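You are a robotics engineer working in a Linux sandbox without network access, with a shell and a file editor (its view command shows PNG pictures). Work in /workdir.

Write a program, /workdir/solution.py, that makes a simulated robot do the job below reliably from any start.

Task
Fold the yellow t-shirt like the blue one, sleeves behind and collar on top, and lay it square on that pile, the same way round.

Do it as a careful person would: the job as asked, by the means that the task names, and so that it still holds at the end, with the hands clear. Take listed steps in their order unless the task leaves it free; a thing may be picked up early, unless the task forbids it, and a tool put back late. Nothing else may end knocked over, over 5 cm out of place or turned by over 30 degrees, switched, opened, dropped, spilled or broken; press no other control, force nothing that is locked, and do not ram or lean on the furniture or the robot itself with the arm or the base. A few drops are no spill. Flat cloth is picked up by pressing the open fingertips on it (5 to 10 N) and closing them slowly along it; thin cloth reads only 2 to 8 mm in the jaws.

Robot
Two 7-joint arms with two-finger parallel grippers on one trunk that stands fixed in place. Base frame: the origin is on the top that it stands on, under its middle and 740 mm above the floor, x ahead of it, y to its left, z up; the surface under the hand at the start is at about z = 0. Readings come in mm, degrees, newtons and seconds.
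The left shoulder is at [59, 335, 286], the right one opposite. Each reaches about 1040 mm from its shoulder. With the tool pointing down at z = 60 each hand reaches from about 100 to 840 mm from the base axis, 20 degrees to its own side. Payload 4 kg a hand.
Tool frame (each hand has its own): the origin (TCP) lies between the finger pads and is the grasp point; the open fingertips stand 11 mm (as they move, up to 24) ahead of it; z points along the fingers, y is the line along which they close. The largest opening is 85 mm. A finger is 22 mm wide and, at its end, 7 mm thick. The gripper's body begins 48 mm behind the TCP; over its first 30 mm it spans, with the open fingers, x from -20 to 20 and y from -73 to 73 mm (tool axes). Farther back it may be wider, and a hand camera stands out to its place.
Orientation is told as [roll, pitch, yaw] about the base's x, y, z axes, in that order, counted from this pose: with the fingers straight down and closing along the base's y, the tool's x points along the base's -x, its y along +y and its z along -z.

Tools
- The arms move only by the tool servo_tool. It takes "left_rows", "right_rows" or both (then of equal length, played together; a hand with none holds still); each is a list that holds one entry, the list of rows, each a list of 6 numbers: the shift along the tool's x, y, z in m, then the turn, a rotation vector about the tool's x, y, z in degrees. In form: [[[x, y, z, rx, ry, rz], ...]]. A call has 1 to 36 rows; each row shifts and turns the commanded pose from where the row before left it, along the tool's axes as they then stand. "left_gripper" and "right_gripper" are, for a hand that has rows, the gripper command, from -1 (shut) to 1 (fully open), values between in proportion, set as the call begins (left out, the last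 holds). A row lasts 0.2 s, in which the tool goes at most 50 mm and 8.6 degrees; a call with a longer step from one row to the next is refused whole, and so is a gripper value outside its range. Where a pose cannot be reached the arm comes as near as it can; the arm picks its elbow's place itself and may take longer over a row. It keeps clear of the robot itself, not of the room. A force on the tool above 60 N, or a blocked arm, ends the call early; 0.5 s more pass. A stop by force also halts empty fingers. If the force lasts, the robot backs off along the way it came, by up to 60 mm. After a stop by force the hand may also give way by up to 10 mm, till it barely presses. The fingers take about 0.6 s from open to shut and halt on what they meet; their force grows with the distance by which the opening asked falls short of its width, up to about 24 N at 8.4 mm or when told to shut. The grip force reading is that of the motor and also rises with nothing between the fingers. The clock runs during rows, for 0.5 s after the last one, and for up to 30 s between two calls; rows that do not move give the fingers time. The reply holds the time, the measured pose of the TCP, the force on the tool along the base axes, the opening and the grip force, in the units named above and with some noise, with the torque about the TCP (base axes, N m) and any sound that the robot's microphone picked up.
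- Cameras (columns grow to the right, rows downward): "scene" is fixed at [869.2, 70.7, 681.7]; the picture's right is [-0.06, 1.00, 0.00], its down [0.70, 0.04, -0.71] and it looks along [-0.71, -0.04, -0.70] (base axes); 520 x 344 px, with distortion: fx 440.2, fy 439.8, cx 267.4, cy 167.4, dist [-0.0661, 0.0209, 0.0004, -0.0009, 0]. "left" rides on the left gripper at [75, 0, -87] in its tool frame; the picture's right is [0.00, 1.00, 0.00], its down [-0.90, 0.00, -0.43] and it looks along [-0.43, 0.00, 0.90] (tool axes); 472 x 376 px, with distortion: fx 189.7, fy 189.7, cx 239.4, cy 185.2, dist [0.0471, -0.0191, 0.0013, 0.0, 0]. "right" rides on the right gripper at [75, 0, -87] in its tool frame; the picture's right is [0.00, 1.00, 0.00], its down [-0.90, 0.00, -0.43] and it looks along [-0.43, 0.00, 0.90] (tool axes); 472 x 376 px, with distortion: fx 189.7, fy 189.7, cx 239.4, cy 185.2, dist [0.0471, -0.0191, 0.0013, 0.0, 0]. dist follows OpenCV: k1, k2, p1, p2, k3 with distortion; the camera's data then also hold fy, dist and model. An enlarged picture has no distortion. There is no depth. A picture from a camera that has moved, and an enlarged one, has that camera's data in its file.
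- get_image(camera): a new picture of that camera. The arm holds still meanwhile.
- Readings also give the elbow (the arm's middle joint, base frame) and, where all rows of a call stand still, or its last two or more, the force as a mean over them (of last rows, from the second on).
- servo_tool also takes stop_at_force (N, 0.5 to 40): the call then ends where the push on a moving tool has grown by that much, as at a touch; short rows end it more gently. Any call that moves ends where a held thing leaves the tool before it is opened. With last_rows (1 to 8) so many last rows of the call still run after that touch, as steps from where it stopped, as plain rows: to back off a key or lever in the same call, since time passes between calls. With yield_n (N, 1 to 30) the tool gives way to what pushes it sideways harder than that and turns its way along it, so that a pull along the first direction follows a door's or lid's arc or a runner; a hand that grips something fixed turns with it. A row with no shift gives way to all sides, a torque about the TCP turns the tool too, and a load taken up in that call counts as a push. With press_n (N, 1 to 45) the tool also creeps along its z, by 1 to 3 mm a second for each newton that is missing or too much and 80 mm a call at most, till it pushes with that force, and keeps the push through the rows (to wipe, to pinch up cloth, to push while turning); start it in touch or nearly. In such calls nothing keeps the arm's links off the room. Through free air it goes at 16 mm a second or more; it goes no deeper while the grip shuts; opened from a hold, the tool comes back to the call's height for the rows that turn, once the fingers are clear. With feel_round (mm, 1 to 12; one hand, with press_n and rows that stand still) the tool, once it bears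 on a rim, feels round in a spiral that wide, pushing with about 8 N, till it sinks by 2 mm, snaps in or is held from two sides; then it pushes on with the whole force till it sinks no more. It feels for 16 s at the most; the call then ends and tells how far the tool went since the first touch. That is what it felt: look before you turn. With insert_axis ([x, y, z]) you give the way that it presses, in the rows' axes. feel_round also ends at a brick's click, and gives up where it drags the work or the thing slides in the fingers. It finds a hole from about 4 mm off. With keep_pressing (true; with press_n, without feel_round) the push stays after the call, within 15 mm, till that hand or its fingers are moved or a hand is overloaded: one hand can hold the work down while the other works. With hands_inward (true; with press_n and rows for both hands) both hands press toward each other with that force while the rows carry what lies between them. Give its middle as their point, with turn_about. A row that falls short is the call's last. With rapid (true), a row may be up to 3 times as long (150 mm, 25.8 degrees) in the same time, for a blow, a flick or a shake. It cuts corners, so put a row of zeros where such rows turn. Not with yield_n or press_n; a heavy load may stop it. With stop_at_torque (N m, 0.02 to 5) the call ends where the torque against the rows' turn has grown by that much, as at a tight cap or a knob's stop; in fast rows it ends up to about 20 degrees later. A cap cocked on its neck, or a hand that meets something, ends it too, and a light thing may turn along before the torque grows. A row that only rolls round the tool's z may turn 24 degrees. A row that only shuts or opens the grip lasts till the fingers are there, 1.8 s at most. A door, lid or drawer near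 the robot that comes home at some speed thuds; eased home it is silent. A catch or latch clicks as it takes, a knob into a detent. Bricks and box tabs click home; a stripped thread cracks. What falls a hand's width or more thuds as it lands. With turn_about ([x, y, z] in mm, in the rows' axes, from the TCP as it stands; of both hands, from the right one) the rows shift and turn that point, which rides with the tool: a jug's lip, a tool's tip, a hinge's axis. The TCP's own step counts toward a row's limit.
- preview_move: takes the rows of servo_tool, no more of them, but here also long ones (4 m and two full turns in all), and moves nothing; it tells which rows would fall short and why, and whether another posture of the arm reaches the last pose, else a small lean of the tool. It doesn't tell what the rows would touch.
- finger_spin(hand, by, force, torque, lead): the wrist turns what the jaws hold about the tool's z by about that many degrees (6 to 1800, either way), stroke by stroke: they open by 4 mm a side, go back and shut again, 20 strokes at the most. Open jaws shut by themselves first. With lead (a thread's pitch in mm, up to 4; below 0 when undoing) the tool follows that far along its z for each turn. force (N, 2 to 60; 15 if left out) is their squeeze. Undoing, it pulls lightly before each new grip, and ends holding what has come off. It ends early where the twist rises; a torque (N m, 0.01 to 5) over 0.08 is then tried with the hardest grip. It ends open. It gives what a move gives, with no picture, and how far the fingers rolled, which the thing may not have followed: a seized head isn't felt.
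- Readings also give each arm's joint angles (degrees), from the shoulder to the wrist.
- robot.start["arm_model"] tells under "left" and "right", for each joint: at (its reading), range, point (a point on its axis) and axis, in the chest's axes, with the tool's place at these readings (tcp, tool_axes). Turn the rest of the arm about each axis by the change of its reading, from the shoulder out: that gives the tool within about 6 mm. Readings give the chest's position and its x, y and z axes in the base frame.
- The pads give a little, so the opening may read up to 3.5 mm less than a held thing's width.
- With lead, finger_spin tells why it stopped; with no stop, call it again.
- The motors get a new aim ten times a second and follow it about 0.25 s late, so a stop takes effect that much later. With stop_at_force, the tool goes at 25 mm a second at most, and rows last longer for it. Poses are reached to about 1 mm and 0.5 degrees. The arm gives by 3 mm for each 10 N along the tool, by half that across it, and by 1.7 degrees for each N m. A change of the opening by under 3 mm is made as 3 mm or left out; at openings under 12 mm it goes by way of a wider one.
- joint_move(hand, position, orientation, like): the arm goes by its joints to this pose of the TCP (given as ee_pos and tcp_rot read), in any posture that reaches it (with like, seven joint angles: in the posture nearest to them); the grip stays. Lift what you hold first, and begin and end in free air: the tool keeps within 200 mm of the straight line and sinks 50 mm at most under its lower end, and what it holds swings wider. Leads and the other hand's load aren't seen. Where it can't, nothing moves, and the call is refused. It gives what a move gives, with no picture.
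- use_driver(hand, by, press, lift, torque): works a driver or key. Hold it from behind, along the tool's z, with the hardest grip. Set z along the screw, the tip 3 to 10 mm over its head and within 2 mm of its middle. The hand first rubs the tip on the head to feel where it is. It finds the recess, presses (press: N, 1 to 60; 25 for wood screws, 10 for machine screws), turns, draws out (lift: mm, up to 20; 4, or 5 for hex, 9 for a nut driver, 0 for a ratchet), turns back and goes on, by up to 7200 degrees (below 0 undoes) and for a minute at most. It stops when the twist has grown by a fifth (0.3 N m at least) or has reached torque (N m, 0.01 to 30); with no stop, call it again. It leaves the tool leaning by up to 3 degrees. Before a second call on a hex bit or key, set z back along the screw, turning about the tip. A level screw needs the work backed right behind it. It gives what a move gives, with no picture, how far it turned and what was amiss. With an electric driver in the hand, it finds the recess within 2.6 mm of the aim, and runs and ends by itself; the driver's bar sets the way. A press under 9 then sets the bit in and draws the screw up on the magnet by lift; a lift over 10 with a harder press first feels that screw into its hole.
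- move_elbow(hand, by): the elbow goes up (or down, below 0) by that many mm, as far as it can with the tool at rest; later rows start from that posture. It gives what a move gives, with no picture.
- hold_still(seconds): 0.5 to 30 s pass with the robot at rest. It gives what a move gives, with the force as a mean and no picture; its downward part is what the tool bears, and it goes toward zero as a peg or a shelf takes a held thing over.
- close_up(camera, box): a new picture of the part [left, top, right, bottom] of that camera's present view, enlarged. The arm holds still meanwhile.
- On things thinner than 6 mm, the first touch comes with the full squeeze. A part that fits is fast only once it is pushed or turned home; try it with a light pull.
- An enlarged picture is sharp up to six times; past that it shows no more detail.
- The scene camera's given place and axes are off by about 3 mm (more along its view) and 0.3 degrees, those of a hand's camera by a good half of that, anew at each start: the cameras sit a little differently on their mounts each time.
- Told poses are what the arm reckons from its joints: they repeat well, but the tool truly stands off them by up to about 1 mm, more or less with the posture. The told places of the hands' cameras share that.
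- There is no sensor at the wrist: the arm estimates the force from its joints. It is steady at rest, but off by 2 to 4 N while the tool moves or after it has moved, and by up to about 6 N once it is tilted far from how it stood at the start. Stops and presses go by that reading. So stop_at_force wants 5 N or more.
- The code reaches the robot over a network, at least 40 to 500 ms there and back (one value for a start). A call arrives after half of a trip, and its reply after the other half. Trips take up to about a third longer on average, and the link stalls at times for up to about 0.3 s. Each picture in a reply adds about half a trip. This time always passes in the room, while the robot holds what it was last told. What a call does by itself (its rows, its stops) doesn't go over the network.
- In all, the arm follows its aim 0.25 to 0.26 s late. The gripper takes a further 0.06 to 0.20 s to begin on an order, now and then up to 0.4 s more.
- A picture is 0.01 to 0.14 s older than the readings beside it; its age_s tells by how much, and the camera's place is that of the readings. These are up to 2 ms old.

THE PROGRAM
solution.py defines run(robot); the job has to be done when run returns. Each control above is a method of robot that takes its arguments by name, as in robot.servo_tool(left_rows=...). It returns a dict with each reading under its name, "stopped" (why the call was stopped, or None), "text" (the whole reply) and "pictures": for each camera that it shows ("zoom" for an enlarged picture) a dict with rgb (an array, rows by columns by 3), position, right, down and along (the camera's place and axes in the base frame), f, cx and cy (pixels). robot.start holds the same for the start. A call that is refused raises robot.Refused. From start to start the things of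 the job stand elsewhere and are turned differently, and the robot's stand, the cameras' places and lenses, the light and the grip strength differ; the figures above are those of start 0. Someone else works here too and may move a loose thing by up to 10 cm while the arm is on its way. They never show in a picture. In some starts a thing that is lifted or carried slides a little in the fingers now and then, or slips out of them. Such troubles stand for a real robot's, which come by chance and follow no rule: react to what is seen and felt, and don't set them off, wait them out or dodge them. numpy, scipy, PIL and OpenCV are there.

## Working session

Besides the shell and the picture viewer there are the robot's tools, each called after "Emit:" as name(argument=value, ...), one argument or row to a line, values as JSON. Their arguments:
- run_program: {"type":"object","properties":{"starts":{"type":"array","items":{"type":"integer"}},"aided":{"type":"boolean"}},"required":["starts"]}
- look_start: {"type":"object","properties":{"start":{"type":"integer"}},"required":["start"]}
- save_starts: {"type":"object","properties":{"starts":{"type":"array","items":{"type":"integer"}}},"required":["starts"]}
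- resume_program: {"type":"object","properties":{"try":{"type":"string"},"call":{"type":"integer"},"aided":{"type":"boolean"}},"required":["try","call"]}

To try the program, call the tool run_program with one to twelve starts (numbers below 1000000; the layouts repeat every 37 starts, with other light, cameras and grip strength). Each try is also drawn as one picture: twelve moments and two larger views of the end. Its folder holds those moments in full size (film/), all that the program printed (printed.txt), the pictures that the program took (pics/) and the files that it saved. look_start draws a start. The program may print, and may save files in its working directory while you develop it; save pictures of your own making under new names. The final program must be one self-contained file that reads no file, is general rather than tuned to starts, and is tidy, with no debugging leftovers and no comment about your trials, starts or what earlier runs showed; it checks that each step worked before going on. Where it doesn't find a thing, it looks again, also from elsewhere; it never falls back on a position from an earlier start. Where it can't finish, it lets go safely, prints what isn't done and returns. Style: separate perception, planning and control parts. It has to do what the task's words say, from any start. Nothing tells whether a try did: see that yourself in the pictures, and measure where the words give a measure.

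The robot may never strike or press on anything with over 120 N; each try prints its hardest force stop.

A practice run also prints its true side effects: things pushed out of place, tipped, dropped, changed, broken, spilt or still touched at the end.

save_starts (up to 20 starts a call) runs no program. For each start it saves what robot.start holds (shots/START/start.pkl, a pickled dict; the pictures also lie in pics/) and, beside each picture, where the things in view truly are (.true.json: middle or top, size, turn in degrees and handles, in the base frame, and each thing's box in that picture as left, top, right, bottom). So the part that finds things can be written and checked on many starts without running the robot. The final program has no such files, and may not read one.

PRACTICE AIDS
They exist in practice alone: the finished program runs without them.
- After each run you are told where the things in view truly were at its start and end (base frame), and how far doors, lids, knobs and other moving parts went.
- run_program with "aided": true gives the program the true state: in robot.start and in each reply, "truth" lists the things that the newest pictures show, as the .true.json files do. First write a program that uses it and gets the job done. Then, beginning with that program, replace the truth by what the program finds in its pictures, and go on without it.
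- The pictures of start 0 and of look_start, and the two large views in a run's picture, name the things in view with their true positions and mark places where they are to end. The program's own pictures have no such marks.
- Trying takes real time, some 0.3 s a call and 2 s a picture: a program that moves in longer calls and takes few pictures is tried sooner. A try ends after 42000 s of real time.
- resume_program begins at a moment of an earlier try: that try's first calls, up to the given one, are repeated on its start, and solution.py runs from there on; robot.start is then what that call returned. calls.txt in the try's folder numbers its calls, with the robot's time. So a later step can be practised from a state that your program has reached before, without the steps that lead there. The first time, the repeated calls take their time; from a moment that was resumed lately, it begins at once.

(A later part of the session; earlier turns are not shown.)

```bash
cd /workdir && cat src/00_head.py src/10_see.py
```

```text
"""Fold the yellow t-shirt and lay it square on the pile of folded shirts.

The shirt is spread out, laid face down, folded at both sides and in half, and
turned over on to the pile. Every step starts from a new look at the shirt.
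Lengths are in mm and angles in degrees, in the robot's base frame.
"""
from dataclasses import dataclass

import cv2
import numpy as np
from scipy.spatial import cKDTree
from scipy.spatial.transform import Rotation

HANDS = ("left", "right")

# Half the outline of the flat shirt: (across from the middle, along from the neck).
HALF_PATTERN = np.array([(52, 0), (140, 45), (238, 102), (205, 178), (158, 178), (158, 438)], float)
PATTERN = np.vstack([HALF_PATTERN, HALF_PATTERN[::-1] * (-1, 1)])
BODY_WIDTH, BODY_LENGTH, SLEEVE_SPAN = 316.0, 438.0, 476.0
FOLDED_WIDTH, FOLDED_LENGTH, PILE_HEIGHT = 180.0, 220.0, 42.0
FOLDED_CORNERS = np.array([(-1, -1), (1, -1), (1, 1), (-1, 1)]) * (FOLDED_WIDTH / 2, FOLDED_LENGTH / 2)

# Where the robot stands on the table: middle and radius of its three feet.
FEET = (((59, 335), 50), ((59, -335), 50), ((0, 0), 45))


# ================================================================ geometry

def length(v):
    return np.sqrt(np.einsum("...i,...i", v, v))[..., None]


def dot(a, b):
    return (a * b).sum(-1, keepdims=True)


def cross(a, b):
    return a[..., [1, 2, 0]] * b[..., [2, 0, 1]] - a[..., [2, 0, 1]] * b[..., [1, 2, 0]]


def unit(v):
    return v / np.maximum(length(v), 1e-9)


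def distance(a, b):
    return float(np.linalg.norm(np.subtract(a, b)))


def left_of(v):
    return np.stack([-v[..., 1], v[..., 0]], -1)


def direction(angle):
    return np.stack([np.cos(np.radians(angle)), np.sin(np.radians(angle))], -1)


def bearing(v):
    return np.degrees(np.arctan2(v[..., 1], v[..., 0]))


def nearest_turn(angle, reference):
    return angle + 360 * np.round((reference - angle) / 360)


def dense(polygon, spacing):
    """Points all round a polygon."""
    return np.vstack([np.linspace(a, b, int(distance(a, b) / spacing) + 1, endpoint=False)
                      for a, b in zip(polygon, np.roll(polygon, -1, 0))])


def mirrored(points):
    return np.vstack([points, np.array(points) * (-1, 1)]).astype(float)


@dataclass
class Frame:
    """Axes of a shirt on the table: v runs from the neck to the hem, u across."""
    origin: np.ndarray
    angle: float

    @property
    def v(self):
        return direction(self.angle)

    @property
    def u(self):
        return left_of(self.v)

    def world(self, uv):
        return self.origin + np.asarray(uv, float) @ np.array([self.u, self.v])

    def local(self, xy):
        return (xy - self.origin) @ np.array([self.u, self.v]).T

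    def moved(self, u, v, turn=0.0):
        return Frame(self.world((u, v)), self.angle + turn)


# ================================================================ perception

def project(picture, points):
    """Pixel columns and rows of points; far outside the picture where they are not in view."""
    ray = points - np.asarray(picture["position"])
    depth = ray @ np.asarray(picture["along"])
    x, y = (ray @ np.asarray(picture[axis]) / np.maximum(depth, 1) for axis in ("right", "down"))
    r2 = x * x + y * y
    k1, k2, p1, p2, k3 = picture.get("dist", (0,) * 5)
    gain = 1 + k1 * r2 + k2 * r2 ** 2 + k3 * r2 ** 3
    column = (x * gain + 2 * p1 * x * y + p2 * (r2 + 2 * x * x)) * picture["f"] + picture["cx"]
    row = (y * gain + p1 * (r2 + 2 * y * y) + 2 * p2 * x * y) * picture.get("fy", picture["f"]) + picture["cy"]
    unseen = (depth <= 1) | (r2 > 2.8)
    return np.where(unseen, -999, column), np.where(unseen, -999, row)


def at_height(xy, height):
    return np.concatenate([xy, np.full(xy.shape[:-1] + (1,), float(height))], -1)


def spread(mask, cells):
    """The mask grown, or shrunk for a negative number, by so many cells."""
    disc = cv2.getStructuringElement(cv2.MORPH_ELLIPSE, (2 * abs(int(cells)) + 1,) * 2)
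    return (cv2.dilate if cells > 0 else cv2.erode)(mask.astype(np.uint8), disc) > 0


class Grid:
    """A square of the table top, cut into cells."""

    def __init__(self, centre, radius, cell):
        self.corner, self.cell = np.asarray(centre, float) - radius, cell
        steps = np.arange(int(2 * radius / cell)) * cell
        self.points = self.corner + np.stack(np.meshgrid(steps, steps), -1)

    def sample(self, picture, height):
        """The picture as seen from above on a level plane, and which cells it covers."""
        column, row = project(picture, at_height(self.points, height))
        rows, columns = picture["rgb"].shape[:2]
        seen = (column >= 1) & (column < columns - 2) & (row >= 1) & (row < picture.get("free_rows", rows) - 2)
        rgb = cv2.remap(picture["rgb"].astype(np.float32), column.astype(np.float32), row.astype(np.float32),
                        cv2.INTER_LINEAR, borderMode=cv2.BORDER_REPLICATE)
        return rgb, seen

    def fill(self, polygon):
        mask = np.zeros(self.points.shape[:2], np.uint8)
        cells = np.round((polygon - self.corner) / self.cell * 16).astype(np.int32)
        return cv2.fillPoly(mask, [cells], 1, shift=4) > 0

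    def outlines(self, mask):
        """Outlines of the patches in a mask, the largest first."""
        found = cv2.findContours(mask.astype(np.uint8), cv2.RETR_EXTERNAL, cv2.CHAIN_APPROX_NONE)[0]
        return [c[:, 0] * self.cell + self.corner for c in sorted(found, key=cv2.contourArea, reverse=True)]

    def read(self, values, xy):
        cells = np.clip(np.round((xy - self.corner) / self.cell).astype(int), 0, len(values) - 1)
        return values[cells[..., 1], cells[..., 0]]


def area(outline):
    return cv2.contourArea(outline.astype(np.float32))


def middle(outline):
    m = cv2.moments(outline.astype(np.float32))
    return np.array([m["m10"], m["m01"]]) / m["m00"] if m["m00"] else outline.mean(0)


class Colours:
    """Cloth colours in a top view, judged against the table's colour in the same view."""

    def __init__(self, rgb, region):
        red, green, blue = np.moveaxis(np.log(cv2.GaussianBlur(rgb, (0, 0), 0.9) + 4), -1, 0)
        warmth = red - blue
        hue = (green - blue) / np.maximum(warmth, 0.3)
        lit = region & (warmth > 0.3) & (hue > 0.4) & (red > np.log(30))
        if lit.sum() < 50:
            lit = np.ones_like(region)
        wood = lit & (hue <= np.percentile(hue[lit], 25) + 0.12)
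        for _ in range(2):
            wood = lit & (hue <= np.median(hue[wood]) + 0.1)
        hue = hue - np.median(hue[wood])
        self.warmth = warmth - np.median(warmth[wood])
        self.brightness = green - np.median(green[wood])
        shade = np.maximum(-0.5 - self.brightness, 0)
        self.yellow = region & (hue > 0.115 + 0.04 * shade) & (self.warmth > -0.2) & (self.brightness > -1.5)
        self.blue = region & (self.warmth < -0.75) & (self.brightness > -1.6)
        self.red = region & (red - green > np.median((red - green)[wood]) + 0.33) & (self.brightness > -1.5)


def find_table(pictures, pile_corners):
    """The convex outline of the table ahead of the robot, or None.

    Seen from above on the table's plane, two pictures from different places
    agree on the table and on its edges, but not on the floor beyond them.
    """
    grid = Grid((350, 0), 850, 4.0)
    details, darks = [], []
    usable = grid.points[..., 0] > 40
    for picture in pictures:
        rgb, seen = grid.sample(picture, 0)
        level = np.log(rgb[..., 0] + rgb[..., 1] + 16)
        details.append(cv2.GaussianBlur(level, (0, 0), 1.2) - cv2.GaussianBlur(level, (0, 0), 5))
        colours = Colours(rgb, seen & (length(grid.points - (300, 0))[..., 0] < 300))
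        cloth = colours.yellow | spread(grid.fill(pile_corners), 3)
        darks.append(colours.brightness < -1)
        usable &= spread(seen, -3) & ~spread(spread(cloth, -8), 12)
    floor = (cv2.GaussianBlur(abs(details[0] - details[1]), (0, 0), 2) > 0.035) | darks[0] & darks[1]
    slopes = [-np.stack(np.gradient(detail)[::-1], -1) for detail in details]
    points, slopes = grid.points[usable], [slope[usable] for slope in slopes]

    standing = np.vstack([pile_corners, [foot for foot, _ in FEET]])
    lines = []
    for normal in direction(np.arange(-150, 151, 1.0)):
        steps = np.minimum(*(slope @ normal - abs(slope @ left_of(normal)) for slope in slopes))
        on_edge = steps > 0.008
        for beyond in (28, 48):
            on_edge[on_edge] = grid.read(floor, points[on_edge] + normal * beyond) | (steps[on_edge] > 0.024)
        edge = np.zeros_like(usable)
        edge[usable] = on_edge
        votes = np.histogram(points[on_edge] @ normal, 250, (0, 1000), weights=steps[on_edge])[0]
        votes = np.convolve(votes, (1, 2, 1), "same")
        for peak in np.flatnonzero((votes > 1.2) & (votes >= np.roll(votes, 1)) & (votes > np.roll(votes, -1))):
            centre = normal * (peak * 4 + 2)
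            if ((standing - centre) @ normal).max() < 10:
                along = centre + left_of(normal) * np.arange(-1000, 1000, 8.0)[:, None]
                along = along[grid.read(usable, along)]
                lines.append((votes[peak], centre, normal, along, grid.read(edge, along)))

    edges = []
    for share in (0.6, 0.5, 0.4, 0.3):
        for _, centre, normal, along, on_edge in sorted(lines, key=lambda line: -line[0]):
            inside = np.ones(len(along), bool)
            for other_centre, other_normal in edges:
                inside &= (along - other_centre) @ other_normal < -16
            if (on_edge & inside).sum() >= 7 / share and on_edge[inside].mean() > share:
                edges.append((centre, normal))
    polygon = np.array([(-40, -600), (1000, -600), (1000, 600), (-40, 600)], np.float32)
    for centre, normal in edges:
        sheet = centre + np.array([(0, -3000), (0, 3000), (-3000, 3000), (-3000, -3000)]) @ [normal, left_of(normal)]
        polygon = cv2.intersectConvexConvex(polygon, sheet.astype(np.float32))[1][:, 0]
    return polygon.astype(float) if edges else None


def find_patches(pictures, colour, table=None):
    """Rough places of yellow or blue cloth, the likeliest first."""
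    grid = Grid((200, 0), 900, 4.0)
    region = length(grid.points - (100, 0))[..., 0] < 850
    if table is not None:
        region &= spread(grid.fill(table), 10)
    for foot, radius in FEET:
        region &= length(grid.points - foot)[..., 0] > radius
    patches = []
    for picture in pictures:
        rgb, seen = grid.sample(picture, 35)
        colours = Colours(rgb, seen & region)
        mask = getattr(colours, colour) & (colours.brightness > (-0.3 if colour == "yellow" else -1.2))
        if colour == "blue":
            mask &= np.log((rgb[..., 2] + 4) / (rgb[..., 0] + 4)) > -0.1
        for patch in grid.outlines(spread(spread(spread(mask, 2), -9), 7))[:3]:
            if area(patch) > 6000:
                patches.append((middle(patch), min(area(patch), 40000)))
    support = [sum(size for other, size in patches if distance(place, other) < 90) + own / 10 for place, own in patches]
    places = []
    for i in np.argsort(support)[::-1]:
        if all(distance(patches[i][0], place) > 120 for place in places):
            places.append(patches[i][0])
    return places


@dataclass
class Shirt:
    """The yellow shirt as one picture shows it."""
    outline: np.ndarray
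    whole: bool  # none of it is out of view
    print_area: float  # of the red part of its chest print
    print_place: np.ndarray


def see_shirt(picture, centre, radius, height=3.0, table=None):
    grid = Grid(centre, radius + 90, 1.5)
    rgb, seen = grid.sample(picture, height)
    colours = Colours(rgb, seen if table is None else seen & spread(grid.fill(table), 8))
    outlines = grid.outlines(spread(spread(spread(colours.yellow, -1), 3), -2))
    if not outlines or area(outlines[0]) < 5000:
        return None
    outline = outlines[0]
    inner = spread(grid.fill(cv2.convexHull(outline.astype(np.float32))[:, 0]), -3) & spread(grid.fill(outline), 14)
    printed = spread(spread(inner & colours.red, -1), 1)
    seen[[0, -1]] = seen[:, [0, -1]] = False
    return Shirt(outline, grid.read(spread(seen, -3), outline).all(), printed.sum() * grid.cell ** 2,
                 grid.points[printed].mean(0) if printed.any() else middle(outline))


def fit_rectangle(outline):
    """A frame at the middle of the outline's rectangle, v along its longer side, and its size (across, along)."""
    centre, size, angle = cv2.minAreaRect(outline.astype(np.float32))
    frame = Frame(np.array(centre), angle if size[0] > size[1] else angle + 90)
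    size = np.sort(size)
    for _ in range(2):
        u, v = frame.local(outline).T
        sides = [np.polyfit(v[k], u[k], 1) for k in ((abs(v) < 0.3 * size[1]) & (u * sign > 0) for sign in (-1, 1))]
        slope, shift = np.mean(sides, 0)
        size[0] = sides[1][1] - sides[0][1]
        frame = frame.moved(shift, 0, np.degrees(slope))
    u, v = frame.local(outline).T
    ends = [np.percentile(v[(abs(u) < 0.35 * size[0]) & (v * sign > 0)] * sign, 85) * sign for sign in (-1, 1)]
    return frame.moved(0, np.mean(ends)), np.array([size[0], ends[1] - ends[0]])


def see_pile(picture, centre, radius):
    """The frame of the pile's top shirt, its origin in the middle and v pointing away from the collar, or None."""
    grid = Grid(centre, radius + 60, 1.5)
    rgb, seen = grid.sample(picture, PILE_HEIGHT - 3)
    colours = Colours(rgb, seen)
    outlines = grid.outlines(spread(spread(colours.blue, -2), 2))
    if not outlines or not 0.72 < area(outlines[0]) / (FOLDED_WIDTH * FOLDED_LENGTH) < 1.2:
        return None
    frame, size = fit_rectangle(outlines[0])
    if abs(size - (FOLDED_WIDTH, FOLDED_LENGTH)).max() > 20:
        return None
    # The shoulders cut the corners of the collar end.
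    u, v = frame.local(outlines[0]).T
    squareness = [sum((u * side + v * end).max() for side in (-1, 1)) for end in (-1, 1)]
    return frame.moved(0, 0, 0 if squareness[1] > squareness[0] else 180)


def inset_point(outline, tip, depth):
    """The point so far inside the cloth from a tip of its outline."""
    grid = Grid(tip, 40, 2.0)
    near = grid.fill(outline) & (length(grid.points - tip)[..., 0] < 40)
    return tip + depth * unit(grid.points[near].mean(0) - tip) if near.any() else tip


def find_tips(outline):
    """Corners that stick out of the cloth, each with the angle by which the outline turns there."""
    hull = cv2.approxPolyDP(cv2.convexHull(outline.astype(np.float32)), 9, True)[:, 0].astype(float)
    edges = unit(np.roll(hull, -1, 0) - hull)
    turns = np.degrees(np.arccos(np.clip(dot(edges, np.roll(edges, 1, 0))[:, 0], -1, 1)))
    return hull, turns


def find_hem(outline):
    """The hem's two corners and the direction from it into the shirt, or None."""
    found = []
    for angle in range(0, 360, 10):
        frame = Frame(middle(outline), angle)
        for _ in range(2):
            u, v = frame.local(outline).T
            end = v > v.max() - 70
            corners = np.array([outline[np.argmax(np.where(end, v + side * u, -np.inf))] for side in (-1, 1)])
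            frame = Frame(corners.mean(0), bearing(corners[1] - corners[0]) - 90)
        width = distance(*corners)
        u, v = frame.local(outline).T
        edge = v[(abs(u) < width / 2 - 25) & (v > -70)]
        flanks = [u[(u * side > 0) & (abs(v + 65) < 35)] * side for side in (-1, 1)]
        if abs(width - BODY_WIDTH + 12) > 32 or len(edge) < 100 or min(map(len, flanks)) < 20:
            continue
        flaws = sorted(abs(flank - width / 2).max() / 32 for flank in flanks)
        flaw = max(abs(edge).max() / 22, flaws[0], min(flaws[1], 2 * flaws[0] + abs(edge).max() / 20))
        if flaw < 1:
            found.append((flaw + min(flaws[1], 2) + abs(width - BODY_WIDTH + 6) / 30, corners, -frame.v))
    return min(found, key=lambda hem: hem[0])[1:] if found else None


def folded_pattern(sides=(), halved=False):
    """The shirt's outline once these sides, and perhaps the lower half, are folded over."""
    low = (-FOLDED_WIDTH / 2 if -1 in sides else -np.inf, -np.inf)
    high = (FOLDED_WIDTH / 2 if 1 in sides else np.inf, FOLDED_LENGTH if halved else np.inf)
    return np.clip(dense(PATTERN, 10), low, high)


def match(outline, pattern, frame):
    """The frame, from a first guess, that lays the pattern on the outline, and the offset at each pattern point."""
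    points = dense(pattern, 5)
    tree = cKDTree(outline)
    frame = Frame(frame.origin + middle(outline) - middle(frame.world(pattern)), frame.angle)
    for _ in range(25):
        placed = frame.world(points)
        gaps, nearest = tree.query(placed)
        weights = 1 / (1 + (gaps / 8) ** 2)
        centre = weights @ placed / weights.sum()
        pull, arms = outline[nearest] - placed, placed - centre
        turn = np.degrees(weights @ dot(left_of(arms), pull)[:, 0] / (weights @ dot(arms, arms)[:, 0]))
        swung = Frame(centre, 0).local(frame.origin)
        frame = Frame(Frame(centre, turn).world(swung) + weights @ pull / weights.sum(), frame.angle + turn)
    uv = frame.local(outline)
    gaps = np.concatenate([tree.query(frame.world(points))[0], cKDTree(points).query(uv)[0]])
    return frame, np.vstack([points, uv]), gaps


def fit_pattern(outline, sides, guess):
    """The shirt's frame with these sides folded, and its worst flaw as a share of what may pass.

    The tip of a sleeve that is not yet folded may be turned under: the fold takes it along.
    """
    frame, uv, gaps = match(outline, folded_pattern(sides), guess)
    on_sleeve = (abs(uv[:, 0]) > BODY_WIDTH / 2 - 12) & (uv[:, 1] < 215) & ~np.isin(np.sign(uv[:, 0]), sides)
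    return frame, max(np.percentile(gaps[~on_sleeve], 80) / 9, (gaps / np.where(on_sleeve, 58, 22)).max())


def tip_pairs(outline, held=(), keep_one=False):
    """Pairs of points to lift the shirt by, the best first: far apart, and not both just held."""
    tips, turns = find_tips(outline)
    points = np.array([inset_point(outline, tip, 17) for tip in tips])
    old = [any(distance(tip, place) < 60 for place in held) for tip in tips]
    pairs = [(distance(tips[i], tips[j]) + (turns[i] + turns[j]) * (2 if len(held) else 0.1)
              - (0, -150 if keep_one else 250, 600)[old[i] + old[j]], i, j)
             for i in range(len(tips)) for j in range(i) if distance(points[i], points[j]) > 140]
    return [points[[i, j]] for _, i, j in sorted(pairs, reverse=True)]


def side_points(outline, frame, side):
    """Where to pinch the sleeve and the hem corner of one side, as (distance from the middle, v)."""
    uv = frame.local(outline) * (side, 1)
    sleeve = uv[np.argmax(np.where(uv[:, 1] < 230, uv @ (1, -0.36), -np.inf))]
    return sleeve + (-15, 8), uv[np.argmax(uv @ (1, 1))] + (-8, -11)


def hem_of_strip(outline, frame):
    """Once both sides are folded: the hem's middle (u), half the distance of two hands on it, and its v."""
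    u, v = frame.local(outline).T
    end = u[v > v.max() - 50]
    centre, half = (end.max() + end.min()) / 2, np.ptp(end) / 2 - 10
    return centre, half, np.median(v[(v > v.max() - 25) & (abs(u - centre) < half)])


def see_folded(outline, guess):
    """The folded shirt's frame, turned like the guess, its size, and its flaws as a share of what may pass."""
    try:
        frame, size = fit_rectangle(outline)
    except (TypeError, IndexError):
        return guess, None, np.inf
    frame = frame.moved(0, 0, 0 if frame.v @ guess.v > 0 else 180)
    sticking_out = (abs(frame.local(outline)) - size / 2).max()
    return frame, size, max(abs(size - (FOLDED_WIDTH + 4, FOLDED_LENGTH + 4)).max() / 20, sticking_out / 14,
                            (1 - area(outline) / size.prod()) / 0.12, np.arccos(min(frame.v @ guess.v, 1)) / 0.6)


def lies_as_before(picture, outline, point, height, table):
    """Whether the cloth round the point still keeps to the outline."""
    grid = Grid(point, 220, 2.5)
    rgb, seen = grid.sample(picture, height)
    seen &= grid.fill(table) | spread(grid.fill(outline), 30) & (height > PILE_HEIGHT)
    colours = Colours(rgb, seen)
    before = grid.fill(outline)
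    changed = colours.yellow & ~spread(before, 6) | spread(before, -6) & ~spread(colours.yellow | colours.red, 3)
    return (changed & seen & (length(grid.points - point)[..., 0] < 55)).sum() * grid.cell ** 2 < 500
```

```bash
cd /workdir && cat src/20_arm.py src/30_moves.py
```

```text
# ================================================================ planning: what the arms can do
# A pose is (x, y, z of the fingertips, heading of the hand's camera, lean toward x, lean toward y).

SHOULDER = {"left": np.array([59.0, 335.0, 286.0]), "right": np.array([59.0, -335.0, 286.0])}
UPPER_ARM, FOREARM, HAND, FINGER = 421.0, 314.0, 310.0, 24.0
JOINT_LOW = np.array([-175, -126, -175, 2, -175, -117, -175.0])
JOINT_HIGH = np.array([175, 126, 175, 145, 175, 117, 175.0])
JOINT_MARGIN = np.array([30, 20, 30, 7, 30, 14, 25.0])
JOINT_SIGN = {"left": np.array([-1, 1, 1, 1, 1, 1, 1.0]), "right": np.array([1, 1, -1, 1, -1, 1, -1.0])}
ELBOW_SWIVELS = np.array([-65, -32, 0, 32, 65.0])
SIDE_LEANS = (-18, 0, 18)
PARK = {"left": np.array([380, 520, 300, 0, 0, 0.0]), "right": np.array([380, -520, 300, 0, 0, 0.0])}
# An arm is a chain of balls from the shoulder to the fingers; the slack covers the model's error.
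BALL_RADIUS = np.array([52, 50, 50, 50, 46, 46, 46, 46, 46, 46, 42, 34, 22, 22, 16.0])
BALL_SLACK = np.array([8, 15, 22, 30, 25, 20, 12, 6, 5, 4, 3, 3, 3, 3, 3.0])
FEASIBLE = 9.0  # highest cost of a plan that is carried out
UP = np.array([0, 0, 1.0])


def tool_axes(pose):
    lean = np.radians(pose[..., 4:6])
    angle, toward, heading = length(lean), unit(lean), direction(pose[..., 3])
    share = dot(heading, toward)
    z = np.concatenate([toward * np.sin(angle), -np.cos(angle)], -1)
    x = np.concatenate([heading + toward * share * (np.cos(angle) - 1), share * np.sin(angle)], -1)
    return x, cross(z, x), z


def azimuth(hand, pose):
    return bearing(pose[..., :2] - SHOULDER[hand][:2])


def elbow_and_wrist(hand, pose, swivel=0.0):
    wrist = pose[..., :3] - tool_axes(pose)[2] * (HAND + FINGER)
    out = unit(wrist - SHOULDER[hand])
    span = np.clip(length(wrist - SHOULDER[hand]), 120, UPPER_ARM + FOREARM - 1)
    up = unit(UP - out * out[..., 2:])
    up = up * np.cos(np.radians(swivel)) + cross(out, up) * np.sin(np.radians(swivel))
    ahead = (UPPER_ARM ** 2 - FOREARM ** 2 + span ** 2) / (2 * span)
    return SHOULDER[hand] + out * ahead + up * np.sqrt(np.maximum(UPPER_ARM ** 2 - ahead ** 2, 0)), wrist


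def strain(hand, pose):
    """How far a pose lies outside the arm's easy range of stretch and wrist bend."""
    elbow, wrist = elbow_and_wrist(hand, pose)
    span = length(wrist - SHOULDER[hand])[..., 0]
    bend = np.degrees(np.arccos(np.clip(dot(unit(wrist - elbow), tool_axes(pose)[2])[..., 0], -1, 1)))
    return (np.maximum(span - 712, 0) + np.maximum(280 - span, 0) + 3 * np.maximum(bend - 102, 0)
            + 5 * np.maximum(length(pose[..., 4:6])[..., 0] - 62, 0))


def lean_into_reach(hand, poses, level):
    """The poses with the least lean added that brings them in reach, and a cost for each.

    Poses marked level only lean about the line of closing, so that both fingers meet the table,
    and the fingertips' lower corner then takes the place of their middle.
    """
    outward, heading = unit(poses[:, :2] - SHOULDER[hand][:2]), direction(poses[:, 3])
    toward = np.where(level[:, None], heading * np.where(dot(heading, outward) < 0, -1, 1), outward)
    leans = np.arange(-40, 61, 2.0)
    options = np.repeat(poses[:, None], len(leans), 1)
    options[..., 4:6] += toward[:, None] * leans[:, None]
    strains = strain(hand, options)
    rows, best = np.arange(len(poses)), np.argmin(strains + 0.1 * abs(leans), -1)
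    poses = options[rows, best]
    lean = length(poses[:, 4:])
    poses[level, :3] += np.hstack([unit(poses[:, 4:]) * np.minimum(lean / 2, 7), 10 * np.sin(np.radians(lean))])[level]
    return poses, 0.3 * strains[rows, best] + np.where(level, lean[:, 0] / 20, leans[best] / 32) ** 2


def joints_for(hand, pose, swivel=0.0):
    def turn(a, b, axis):
        return np.degrees(np.arctan2(dot(cross(a, b), axis), dot(a, b)))

    elbow, wrist = elbow_and_wrist(hand, pose, swivel)
    _, y, z = tool_axes(pose)
    upper, fore = unit(elbow - SHOULDER[hand]), unit(wrist - elbow)
    axis4, axis2, axis6 = unit(cross(upper, fore)), unit(cross(UP, upper)), unit(cross(fore, z))
    axis2 = axis2 * np.where(dot(axis2, axis4) < 0, -1, 1)
    axis6 = axis6 * np.where(dot(axis6, axis4) < -0.3, -1, 1)
    return np.concatenate([turn(np.array([0, 1.0, 0]), axis2, UP), turn(UP, upper, axis2), turn(axis2, axis4, upper),
                           turn(upper, fore, axis4), turn(axis4, axis6, fore), turn(fore, z, axis6),
                           turn(axis6, -y, z)], -1)


def forward(hand, joints):
    """Fingertip point, tool axes, and a point and the axis of each joint."""
    cos, sin = np.cos(np.radians(joints))[..., None], np.sin(np.radians(joints))[..., None]
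    x, y, z = (np.zeros(joints.shape[:-1] + (3,)) + axis for axis in np.eye(3))
    point, points, axes = x * 0 + SHOULDER[hand], [], []
    for i in range(7):
        point = point + z * {3: UPPER_ARM, 5: FOREARM}.get(i, 0)
        points.append(point)
        axes.append(y if i % 2 else z)
        c, s = cos[..., i, :], sin[..., i, :]
        if i % 2:
            z, x = z * c + x * s, x * c - z * s
        else:
            x, y = x * c + y * s, y * c - x * s
    return point + z * (HAND + FINGER), (-x, -y, z), np.stack(points, -2), np.stack(axes, -2)


def follow(hand, joints, poses):
    """The joint angles along the poses when the arm follows them with the least joint motion."""
    course = []
    for pose in np.moveaxis(poses, -2, 0):
        goal = tool_axes(pose)
        for _ in range(2):
            tip, tool, points, axes = forward(hand, joints)
            error = np.concatenate([(pose[..., :3] - tip) / 1000, sum(map(cross, tool, goal)) / 2], -1)
            effect = np.concatenate([cross(axes, (tip[..., None, :] - points) / 1000), axes], -1)
            damped = np.swapaxes(effect, -1, -2) @ effect + 1e-4 * np.eye(6)
            joints = joints + np.degrees(effect @ np.linalg.solve(damped, error[..., None]))[..., 0]
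        course.append(joints)
    return np.stack(course, -2)


def balls(hand, joints):
    tip, (x, y, z), points, _ = forward(hand, joints)
    shoulder, elbow, wrist = SHOULDER[hand], points[..., 3, :], points[..., 5, :]
    quarters = (0.25, 0.5, 0.75, 1)
    return np.stack([shoulder + (elbow - shoulder) * q for q in quarters] + [elbow + (wrist - elbow) * q for q in quarters]
                    + [wrist + z * 80, wrist + z * 150, wrist + z * 215, tip - z * 125 + x * 75,
                       tip - z * 75 + y * 40, tip - z * 75 - y * 40, tip - z * 20], -2)


def crowding(gap, wanted):
    return 4 * np.maximum(1 - gap / wanted, 0) ** 2 + 0.3 * np.maximum(-gap, 0)


def room_cost(arm):
    """How close an arm comes to the trunk, the arms' feet and the table."""
    cost = crowding(length(arm[..., :2])[..., 0] - BALL_RADIUS - 25, BALL_SLACK + 15).max(-1)
    for shoulder in SHOULDER.values():
        offset = arm[..., 8:, :] - shoulder
        offset[..., 2] = np.maximum(offset[..., 2] - 20, 0)
        cost = cost + crowding(length(offset)[..., 0] - BALL_RADIUS[8:] - 62, 20).max(-1)
    return cost + crowding(arm[..., :14, 2] - BALL_RADIUS[:14] * 0.8, np.repeat([120, 8], 7)).max(-1)


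def pair_cost(arm, other):
    """How close two arms come to each other."""
    gap = length(arm[..., :, None, :] - other[..., None, :, :])[..., 0] - BALL_RADIUS[:, None] - BALL_RADIUS
    return crowding(gap, BALL_SLACK[:, None] + BALL_SLACK + 8).max((-1, -2))


def joint_cost(joints):
    return crowding(np.minimum(joints - JOINT_LOW, JOINT_HIGH - joints), JOINT_MARGIN).max(-1)


@dataclass
class Plan:
    """Poses for each hand that takes part, and the joint angles to begin with."""
    cost: float
    poses: dict
    joints: dict

    @property
    def rating(self):
        """The cost as it counts in a sum over several moves."""
        return self.cost ** 2 / 4 if self.cost <= FEASIBLE else 60 + self.cost

    def part(self, first, last=None):
        return {hand: poses[first:last] for hand, poses in self.poses.items()}


def postures(hand, track, level, steps, start=None):
    """The ways for one arm to follow a track: poses, first joint angles, balls and costs at each step.

    With start, the present pose and joint angles, the arm goes on from there.
    """
    swivels = np.zeros(1) if start else ELBOW_SWIVELS
    poses, costs = [], []
    for side_lean in SIDE_LEANS:
        leaning = track.copy()
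        leaning[:, 4:] += direction(track[:, 3]) * side_lean
        leaning, cost = lean_into_reach(hand, leaning, level)
        for flip in (180 * round((start[0][3] - track[0, 3]) / 180),) if start else (0, 180):
            turned = leaning + (0, 0, 0, flip, 0, 0)
            if start:
                turned[0] = start[0]
            else:
                twist = turned[:, 3] - np.unwrap(azimuth(hand, turned), period=360)
                turned[:, 3] -= 360 * np.round((twist.max() + twist.min()) / 720)
            poses += [turned] * len(swivels)
            costs += list((cost.max() + cost.mean()) / 2 + (swivels / 90) ** 2 + (side_lean / 40) ** 2)
    poses = np.array(poses)
    before = np.minimum(steps.astype(int), len(track) - 2)
    share = (steps - before)[:, None]
    first = np.tile(start[1], (len(poses), 1)) if start else joints_for(
        hand, poses[:, 0], np.resize(swivels, len(poses))[:, None])
    course = follow(hand, first, poses[:, before] * (1 - share) + poses[:, before + 1] * share)
    arm = balls(hand, course)
    jumps = abs(np.diff(course, axis=1, prepend=course[:, :1])).max(-1)
    cost = (room_cost(arm) + joint_cost(course) + 0.5 * crowding(abs(course[..., 5]), 15)
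            + 0.1 * np.maximum(jumps - 25, 0) + np.array(costs)[:, None])
    return poses, course[:, 0], arm, np.nan_to_num(cost, nan=1e6)


def plan_tracks(tracks, level, starts=None):
    """The best hands and postures for one or two tracks of poses.

    With starts, a dict by hand in the order of the tracks, the arms go on from where they are.
    """
    strides = np.diff(tracks, axis=1)
    counts = np.maximum(length(strides[..., :3]) / 80, length(strides[..., 3:]) / 18).max(0)[:, 0].astype(int) + 1
    steps = np.concatenate([[0]] + [i + np.arange(1, n + 1) / n for i, n in enumerate(counts)])
    orders = [tuple(starts)] if starts else [HANDS, HANDS[::-1]] if len(tracks) == 2 else [("left",), ("right",)]

    def crossing(hands):
        return sum(length(track[:, :2] - SHOULDER[hand][:2]).mean() for hand, track in zip(hands, tracks))

    best = Plan(np.inf, {}, {})
    for hands in sorted(orders, key=crossing):
        if len(hands) == 2 and crossing(hands) > min(map(crossing, orders)) + 0.8 * distance(*tracks[:, 0, :2]):
            continue
        ways = [postures(hand, track, level, steps, starts and starts[hand]) for hand, track in zip(hands, tracks)]
        alone = ways[0][3] if len(hands) == 1 else ways[0][3][:, None] + ways[1][3]
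        ranking = np.argsort(alone.max(-1), axis=None)[:360]
        for batch in np.array_split(ranking, len(ranking) // 20 + 1):
            picks = np.unravel_index(batch, alone.shape[:-1])
            cost = alone[picks]
            if cost[0].max() > best.cost:
                break
            if len(hands) == 2:
                cost = cost + pair_cost(ways[0][2][picks[0]], ways[1][2][picks[1]])
            i = np.nanargmin(cost.max(-1))
            if cost[i].max() < best.cost:
                best = Plan(float(cost[i].max()), {h: way[0][pick[i]] for h, way, pick in zip(hands, ways, picks)},
                            {h: way[1][pick[i]] for h, way, pick in zip(hands, ways, picks)})
    return best


def viewpoints(target, away):
    """Hands and poses, the best first, that see the target point from above and from so far away."""
    found = []
    for hand in HANDS:
        outward = unit(target[:2] - SHOULDER[hand][:2])
        twist, lean, side = (a.ravel() for a in np.meshgrid((-90, -45, 0, 45, 90), np.arange(-30, 46, 3), (-12, 0, 12)))
        poses = np.zeros((len(lean), 6))
        poses[:, 3] = bearing(outward) + twist
        poses[:, 4:] = outward * lean[:, None] + left_of(outward) * side[:, None]
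        x, _, z = tool_axes(poses)
        sight = unit(z - 0.1 * x)
        poses[:, :3] = target - sight * away - x * 75 + z * (87 + FINGER)
        joints = joints_for(hand, poses)
        arm = balls(hand, joints)
        other = HANDS[hand == "left"]
        cost = (np.degrees(np.arccos(-sight[:, 2])) / 6 + abs(twist) / 90 + 0.3 * strain(hand, poses) + room_cost(arm)
                + joint_cost(joints) + pair_cost(arm, balls(other, joints_for(other, PARK[other]))))
        found.append((np.nanmin(cost) + distance(target[:2], SHOULDER[hand][:2]) / 150, hand, poses[np.nanargmin(cost)]))
    return [(hand, pose) for _, hand, pose in sorted(found, key=lambda entry: entry[0])]


# ================================================================ planning: moves with the cloth

HOVER = 170.0  # height above a pinch from which the hands come down
HEM_HALF = BODY_WIDTH / 2 - 9  # half the distance of the hands on the hem
SLEEVE_HALF = SLEEVE_SPAN / 2 - 10  # the same on the sleeves, and the most on any two tips
SHORT_RUN = 280.0  # length of a lay that only puts the shirt down between two grasps
PINCH, RELEASE = 2, -6  # places of the pinch and of the first pose of letting go in a move's plan


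@dataclass
class Move:
    """Pinch the cloth at the first poses of the tracks, carry it along them and let go at the last."""
    tracks: np.ndarray  # hand, step, pose
    stride: float = 45.0  # longest step in one row
    opening: float = 34.0  # of the fingers before the pinch
    sweep: np.ndarray = None  # stroke of the opening fingers that wipes the cloth off them
    opens_out: bool = False  # it is worth finishing even with one hand

    def plan(self, starts=None):
        """Adds two poses that come down, unless the hands already hold the cloth, and six that let go and leave."""
        tracks = []
        for track in self.tracks:
            end = track[-1]
            if self.sweep is None:
                leave = [end - np.r_[tool_axes(end)[2] * back, 0, 0, 0] for back in (1, 3, 6, 25, 55)]
            else:
                leave = [end + np.r_[self.sweep * share, rise, 0, 0, 0]
                         for share, rise in ((0, -1), (0.05, -2), (0.4, -3), (1, -3), (1.1, 25))]
            above = np.r_[leave[-1][:2], end[2] + HOVER, end[3], end[4:] / 2]
            approach = [] if starts else [track[0] + (0, 0, rise, 0, 0, 0) for rise in (HOVER, 30)]
            tracks.append([*approach, *track, *leave, above])
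        level = np.zeros(len(tracks[0]), bool)
        level[1:PINCH + 1] = not starts
        level[RELEASE - 1:-1] = self.sweep is not None
        return plan_tracks(np.array(tracks), level, starts)


def grip(centre, angle, half, height, lean=0.0):
    """Two hands side by side, or one for half = 0, closing along the angle and leaning back against it."""
    along, across = direction(angle), left_of(direction(angle))
    splay = 0.25 * max(110 - half, 0)
    return [[*(centre + across * side * half), height, angle + 90, *(-along * lean - across * side * splay)]
            for side in ((1, -1) if half else (0,))]


def tracks_of(grips):
    return np.swapaxes(np.array(grips, float), 0, 1)


def turns_to(angle, start, period=360):
    """The ways to count an angle that the hands can turn to from the start."""
    options = angle + period * (np.round((start - angle) / period) + np.arange(-1, 2))
    return options[abs(options - start) <= 0.58 * period + 15]


def swing_over(start, start_angle, end, end_angle, half, height, lean=0.0):
    """Grips that carry hanging cloth from one place to another, turning it where the arms have most room."""
    turn = end_angle - start_angle
    pull = min(abs(turn) / 120 + 0.2, 0.8)
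    via = (start + end) / 2 * (1 - pull) + np.array([390.0, 0]) * pull
    return [grip((1 - t) ** 2 * start + 2 * t * (1 - t) * (2 * via - (start + end) / 2) + t * t * end,
                 start_angle + turn * t, half, height, lean * t) for t in (0.25, 0.5, 0.75, 1)]


def drape(frame, angle, half, hang, run):
    """Grips that lay cloth hanging so far down over a run from the frame's origin along its v."""
    steps = ((-7, hang + 17), (18, 0.1 * hang + 0.9 * run - 28), (0.59 * run, 0.49 * run), (run, 8))
    return [grip(frame.world((0, v)), angle, half, height) for v, height in steps]


def pull_out(point, height, inward, frame):
    """Lift the shirt by one point and put it down in the frame."""
    angle = bearing(inward)
    grips = [grip(point, angle, 0, height), grip(point, angle, 0, height + 110), grip(point + inward * 60, angle, 0, 350),
             *drape(frame, angle, 0, 400, SHORT_RUN)]
    return Move(tracks_of(grips), stride=55, opens_out=True)


def short_lay(frame, angle, half):
    """Put down the shirt that hangs stretched between the hands."""
    return drape(frame, angle, half, SHORT_RUN + 15, SHORT_RUN)


def spread_out(tips, frame, end_angle):
    """Lift the shirt by two tips, stretch it on the way to the first pose of a short lay, and put it down."""
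    centre, angle, half = tips.mean(0), bearing(tips[0] - tips[1]) - 90, distance(*tips) / 2
    slack = min(half, SLEEVE_HALF - 40)
    grips = [grip(centre, angle, half, 0), grip(centre, angle, slack, 110), grip(centre, angle, max(slack, 125), 300),
             *swing_over(centre, angle, frame.world((0, -7)), end_angle, max(slack, 140), 380),
             *short_lay(frame, end_angle, SLEEVE_HALF)]
    return Move(tracks_of(grips), stride=55, opens_out=True)


def hem_lay(corners, inward, frame, end_angle, run):
    """Lift the shirt by its hem corners and lay it out in the frame."""
    centre, angle = corners.mean(0), bearing(inward)
    half = distance(*corners) / 2 - 6
    lifted = centre + inward * 110
    grips = [grip(centre + inward * 4, angle, half, 0), grip(centre + inward * 38, angle, min(half, HEM_HALF), 100),
             grip(lifted, angle, HEM_HALF, 330),
             *swing_over(lifted, angle, frame.world((0, -7)), end_angle, HEM_HALF, BODY_LENGTH + 27)[:-1],
             *drape(frame, end_angle, HEM_HALF, BODY_LENGTH, run)]
    return Move(tracks_of(grips), stride=55, sweep=frame.v * 30, opens_out=True)


def side_fold(frame, side, sleeve=(222, 110), corner=(148, 427)):
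    """Fold one side over on to the back, by its sleeve and its hem corner, given as (distance from the middle, v)."""
    outward = frame.u * side
    tracks = []
    for (u, v), crease in ((sleeve, FOLDED_WIDTH / 2 + 4), (corner, FOLDED_WIDTH / 2 + 1)):
        radius = u - crease - 4.5
        turns = np.radians([0, 25, 50, 75, 100, 125, 145, 165, 180])
        tracks.append([[*frame.world((side * (u - radius * (1 - np.cos(turn))), v)),
                        0.85 * radius * np.sin(turn) + 16 * turn / np.pi, bearing(outward) + 90,
                        *(outward * 30 * (turn / np.pi) ** 1.5)] for turn in turns])
    return Move(np.array(tracks))


def half_fold(frame, middle_u=0.0, half=78.0, hem=BODY_LENGTH + 5):
    """Fold the hem up to the collar."""
    start, end = hem - 6, 2 * (FOLDED_LENGTH + 13) - hem + 22
    radius = (start - end) / 2
    return Move(tracks_of([
        grip(frame.world((middle_u * (1 - turn / np.pi), start - radius * (1 - np.cos(turn)))), frame.angle + 180, half,
             0.7 * radius * np.sin(turn) + 24 * turn / np.pi, 30 * (turn / np.pi) ** 1.5)
        for turn in np.radians(np.arange(0, 181, 20))]), stride=48)


def carry(frame, fold, half, pile, face_up, touch, hang_lean, end_lean):
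    """Lift the folded shirt by its fold and lay it face up on the pile, collar first.

    Face up it is taken from the pile, face down from the table.
    """
    angle, sense, base = frame.angle + 180, -1 if face_up else 1, PILE_HEIGHT * face_up
    end_angle = nearest_turn(pile.angle + 180 * face_up, angle)
    collar_end = pile.moved(0, -fold / 2)
    grips = [grip(frame.world((0, fold - back)), angle, half, base + height)
             for back, height in ((12, 1), (25, 60), (90, 180), (150, 270))]
    if not face_up:
        grips += swing_over(frame.world((0, fold - 150)), angle, collar_end.world((0, touch)), end_angle, half,
                            PILE_HEIGHT + 250, hang_lean)
    steps = ((touch, 250, 0), (touch + 2, 205, 0), (35, 188, 0.1), (112, 125, 0.4), (fold - 52, 60, 0.8), (fold - 26, 16, 1))
    grips += [grip(collar_end.world((0, v)), end_angle, half, PILE_HEIGHT + height,
                   sense * (hang_lean + (end_lean - hang_lean) * share)) for v, height, share in steps[not face_up:]]
    return Move(tracks_of(grips), stride=40, opening=40)
```

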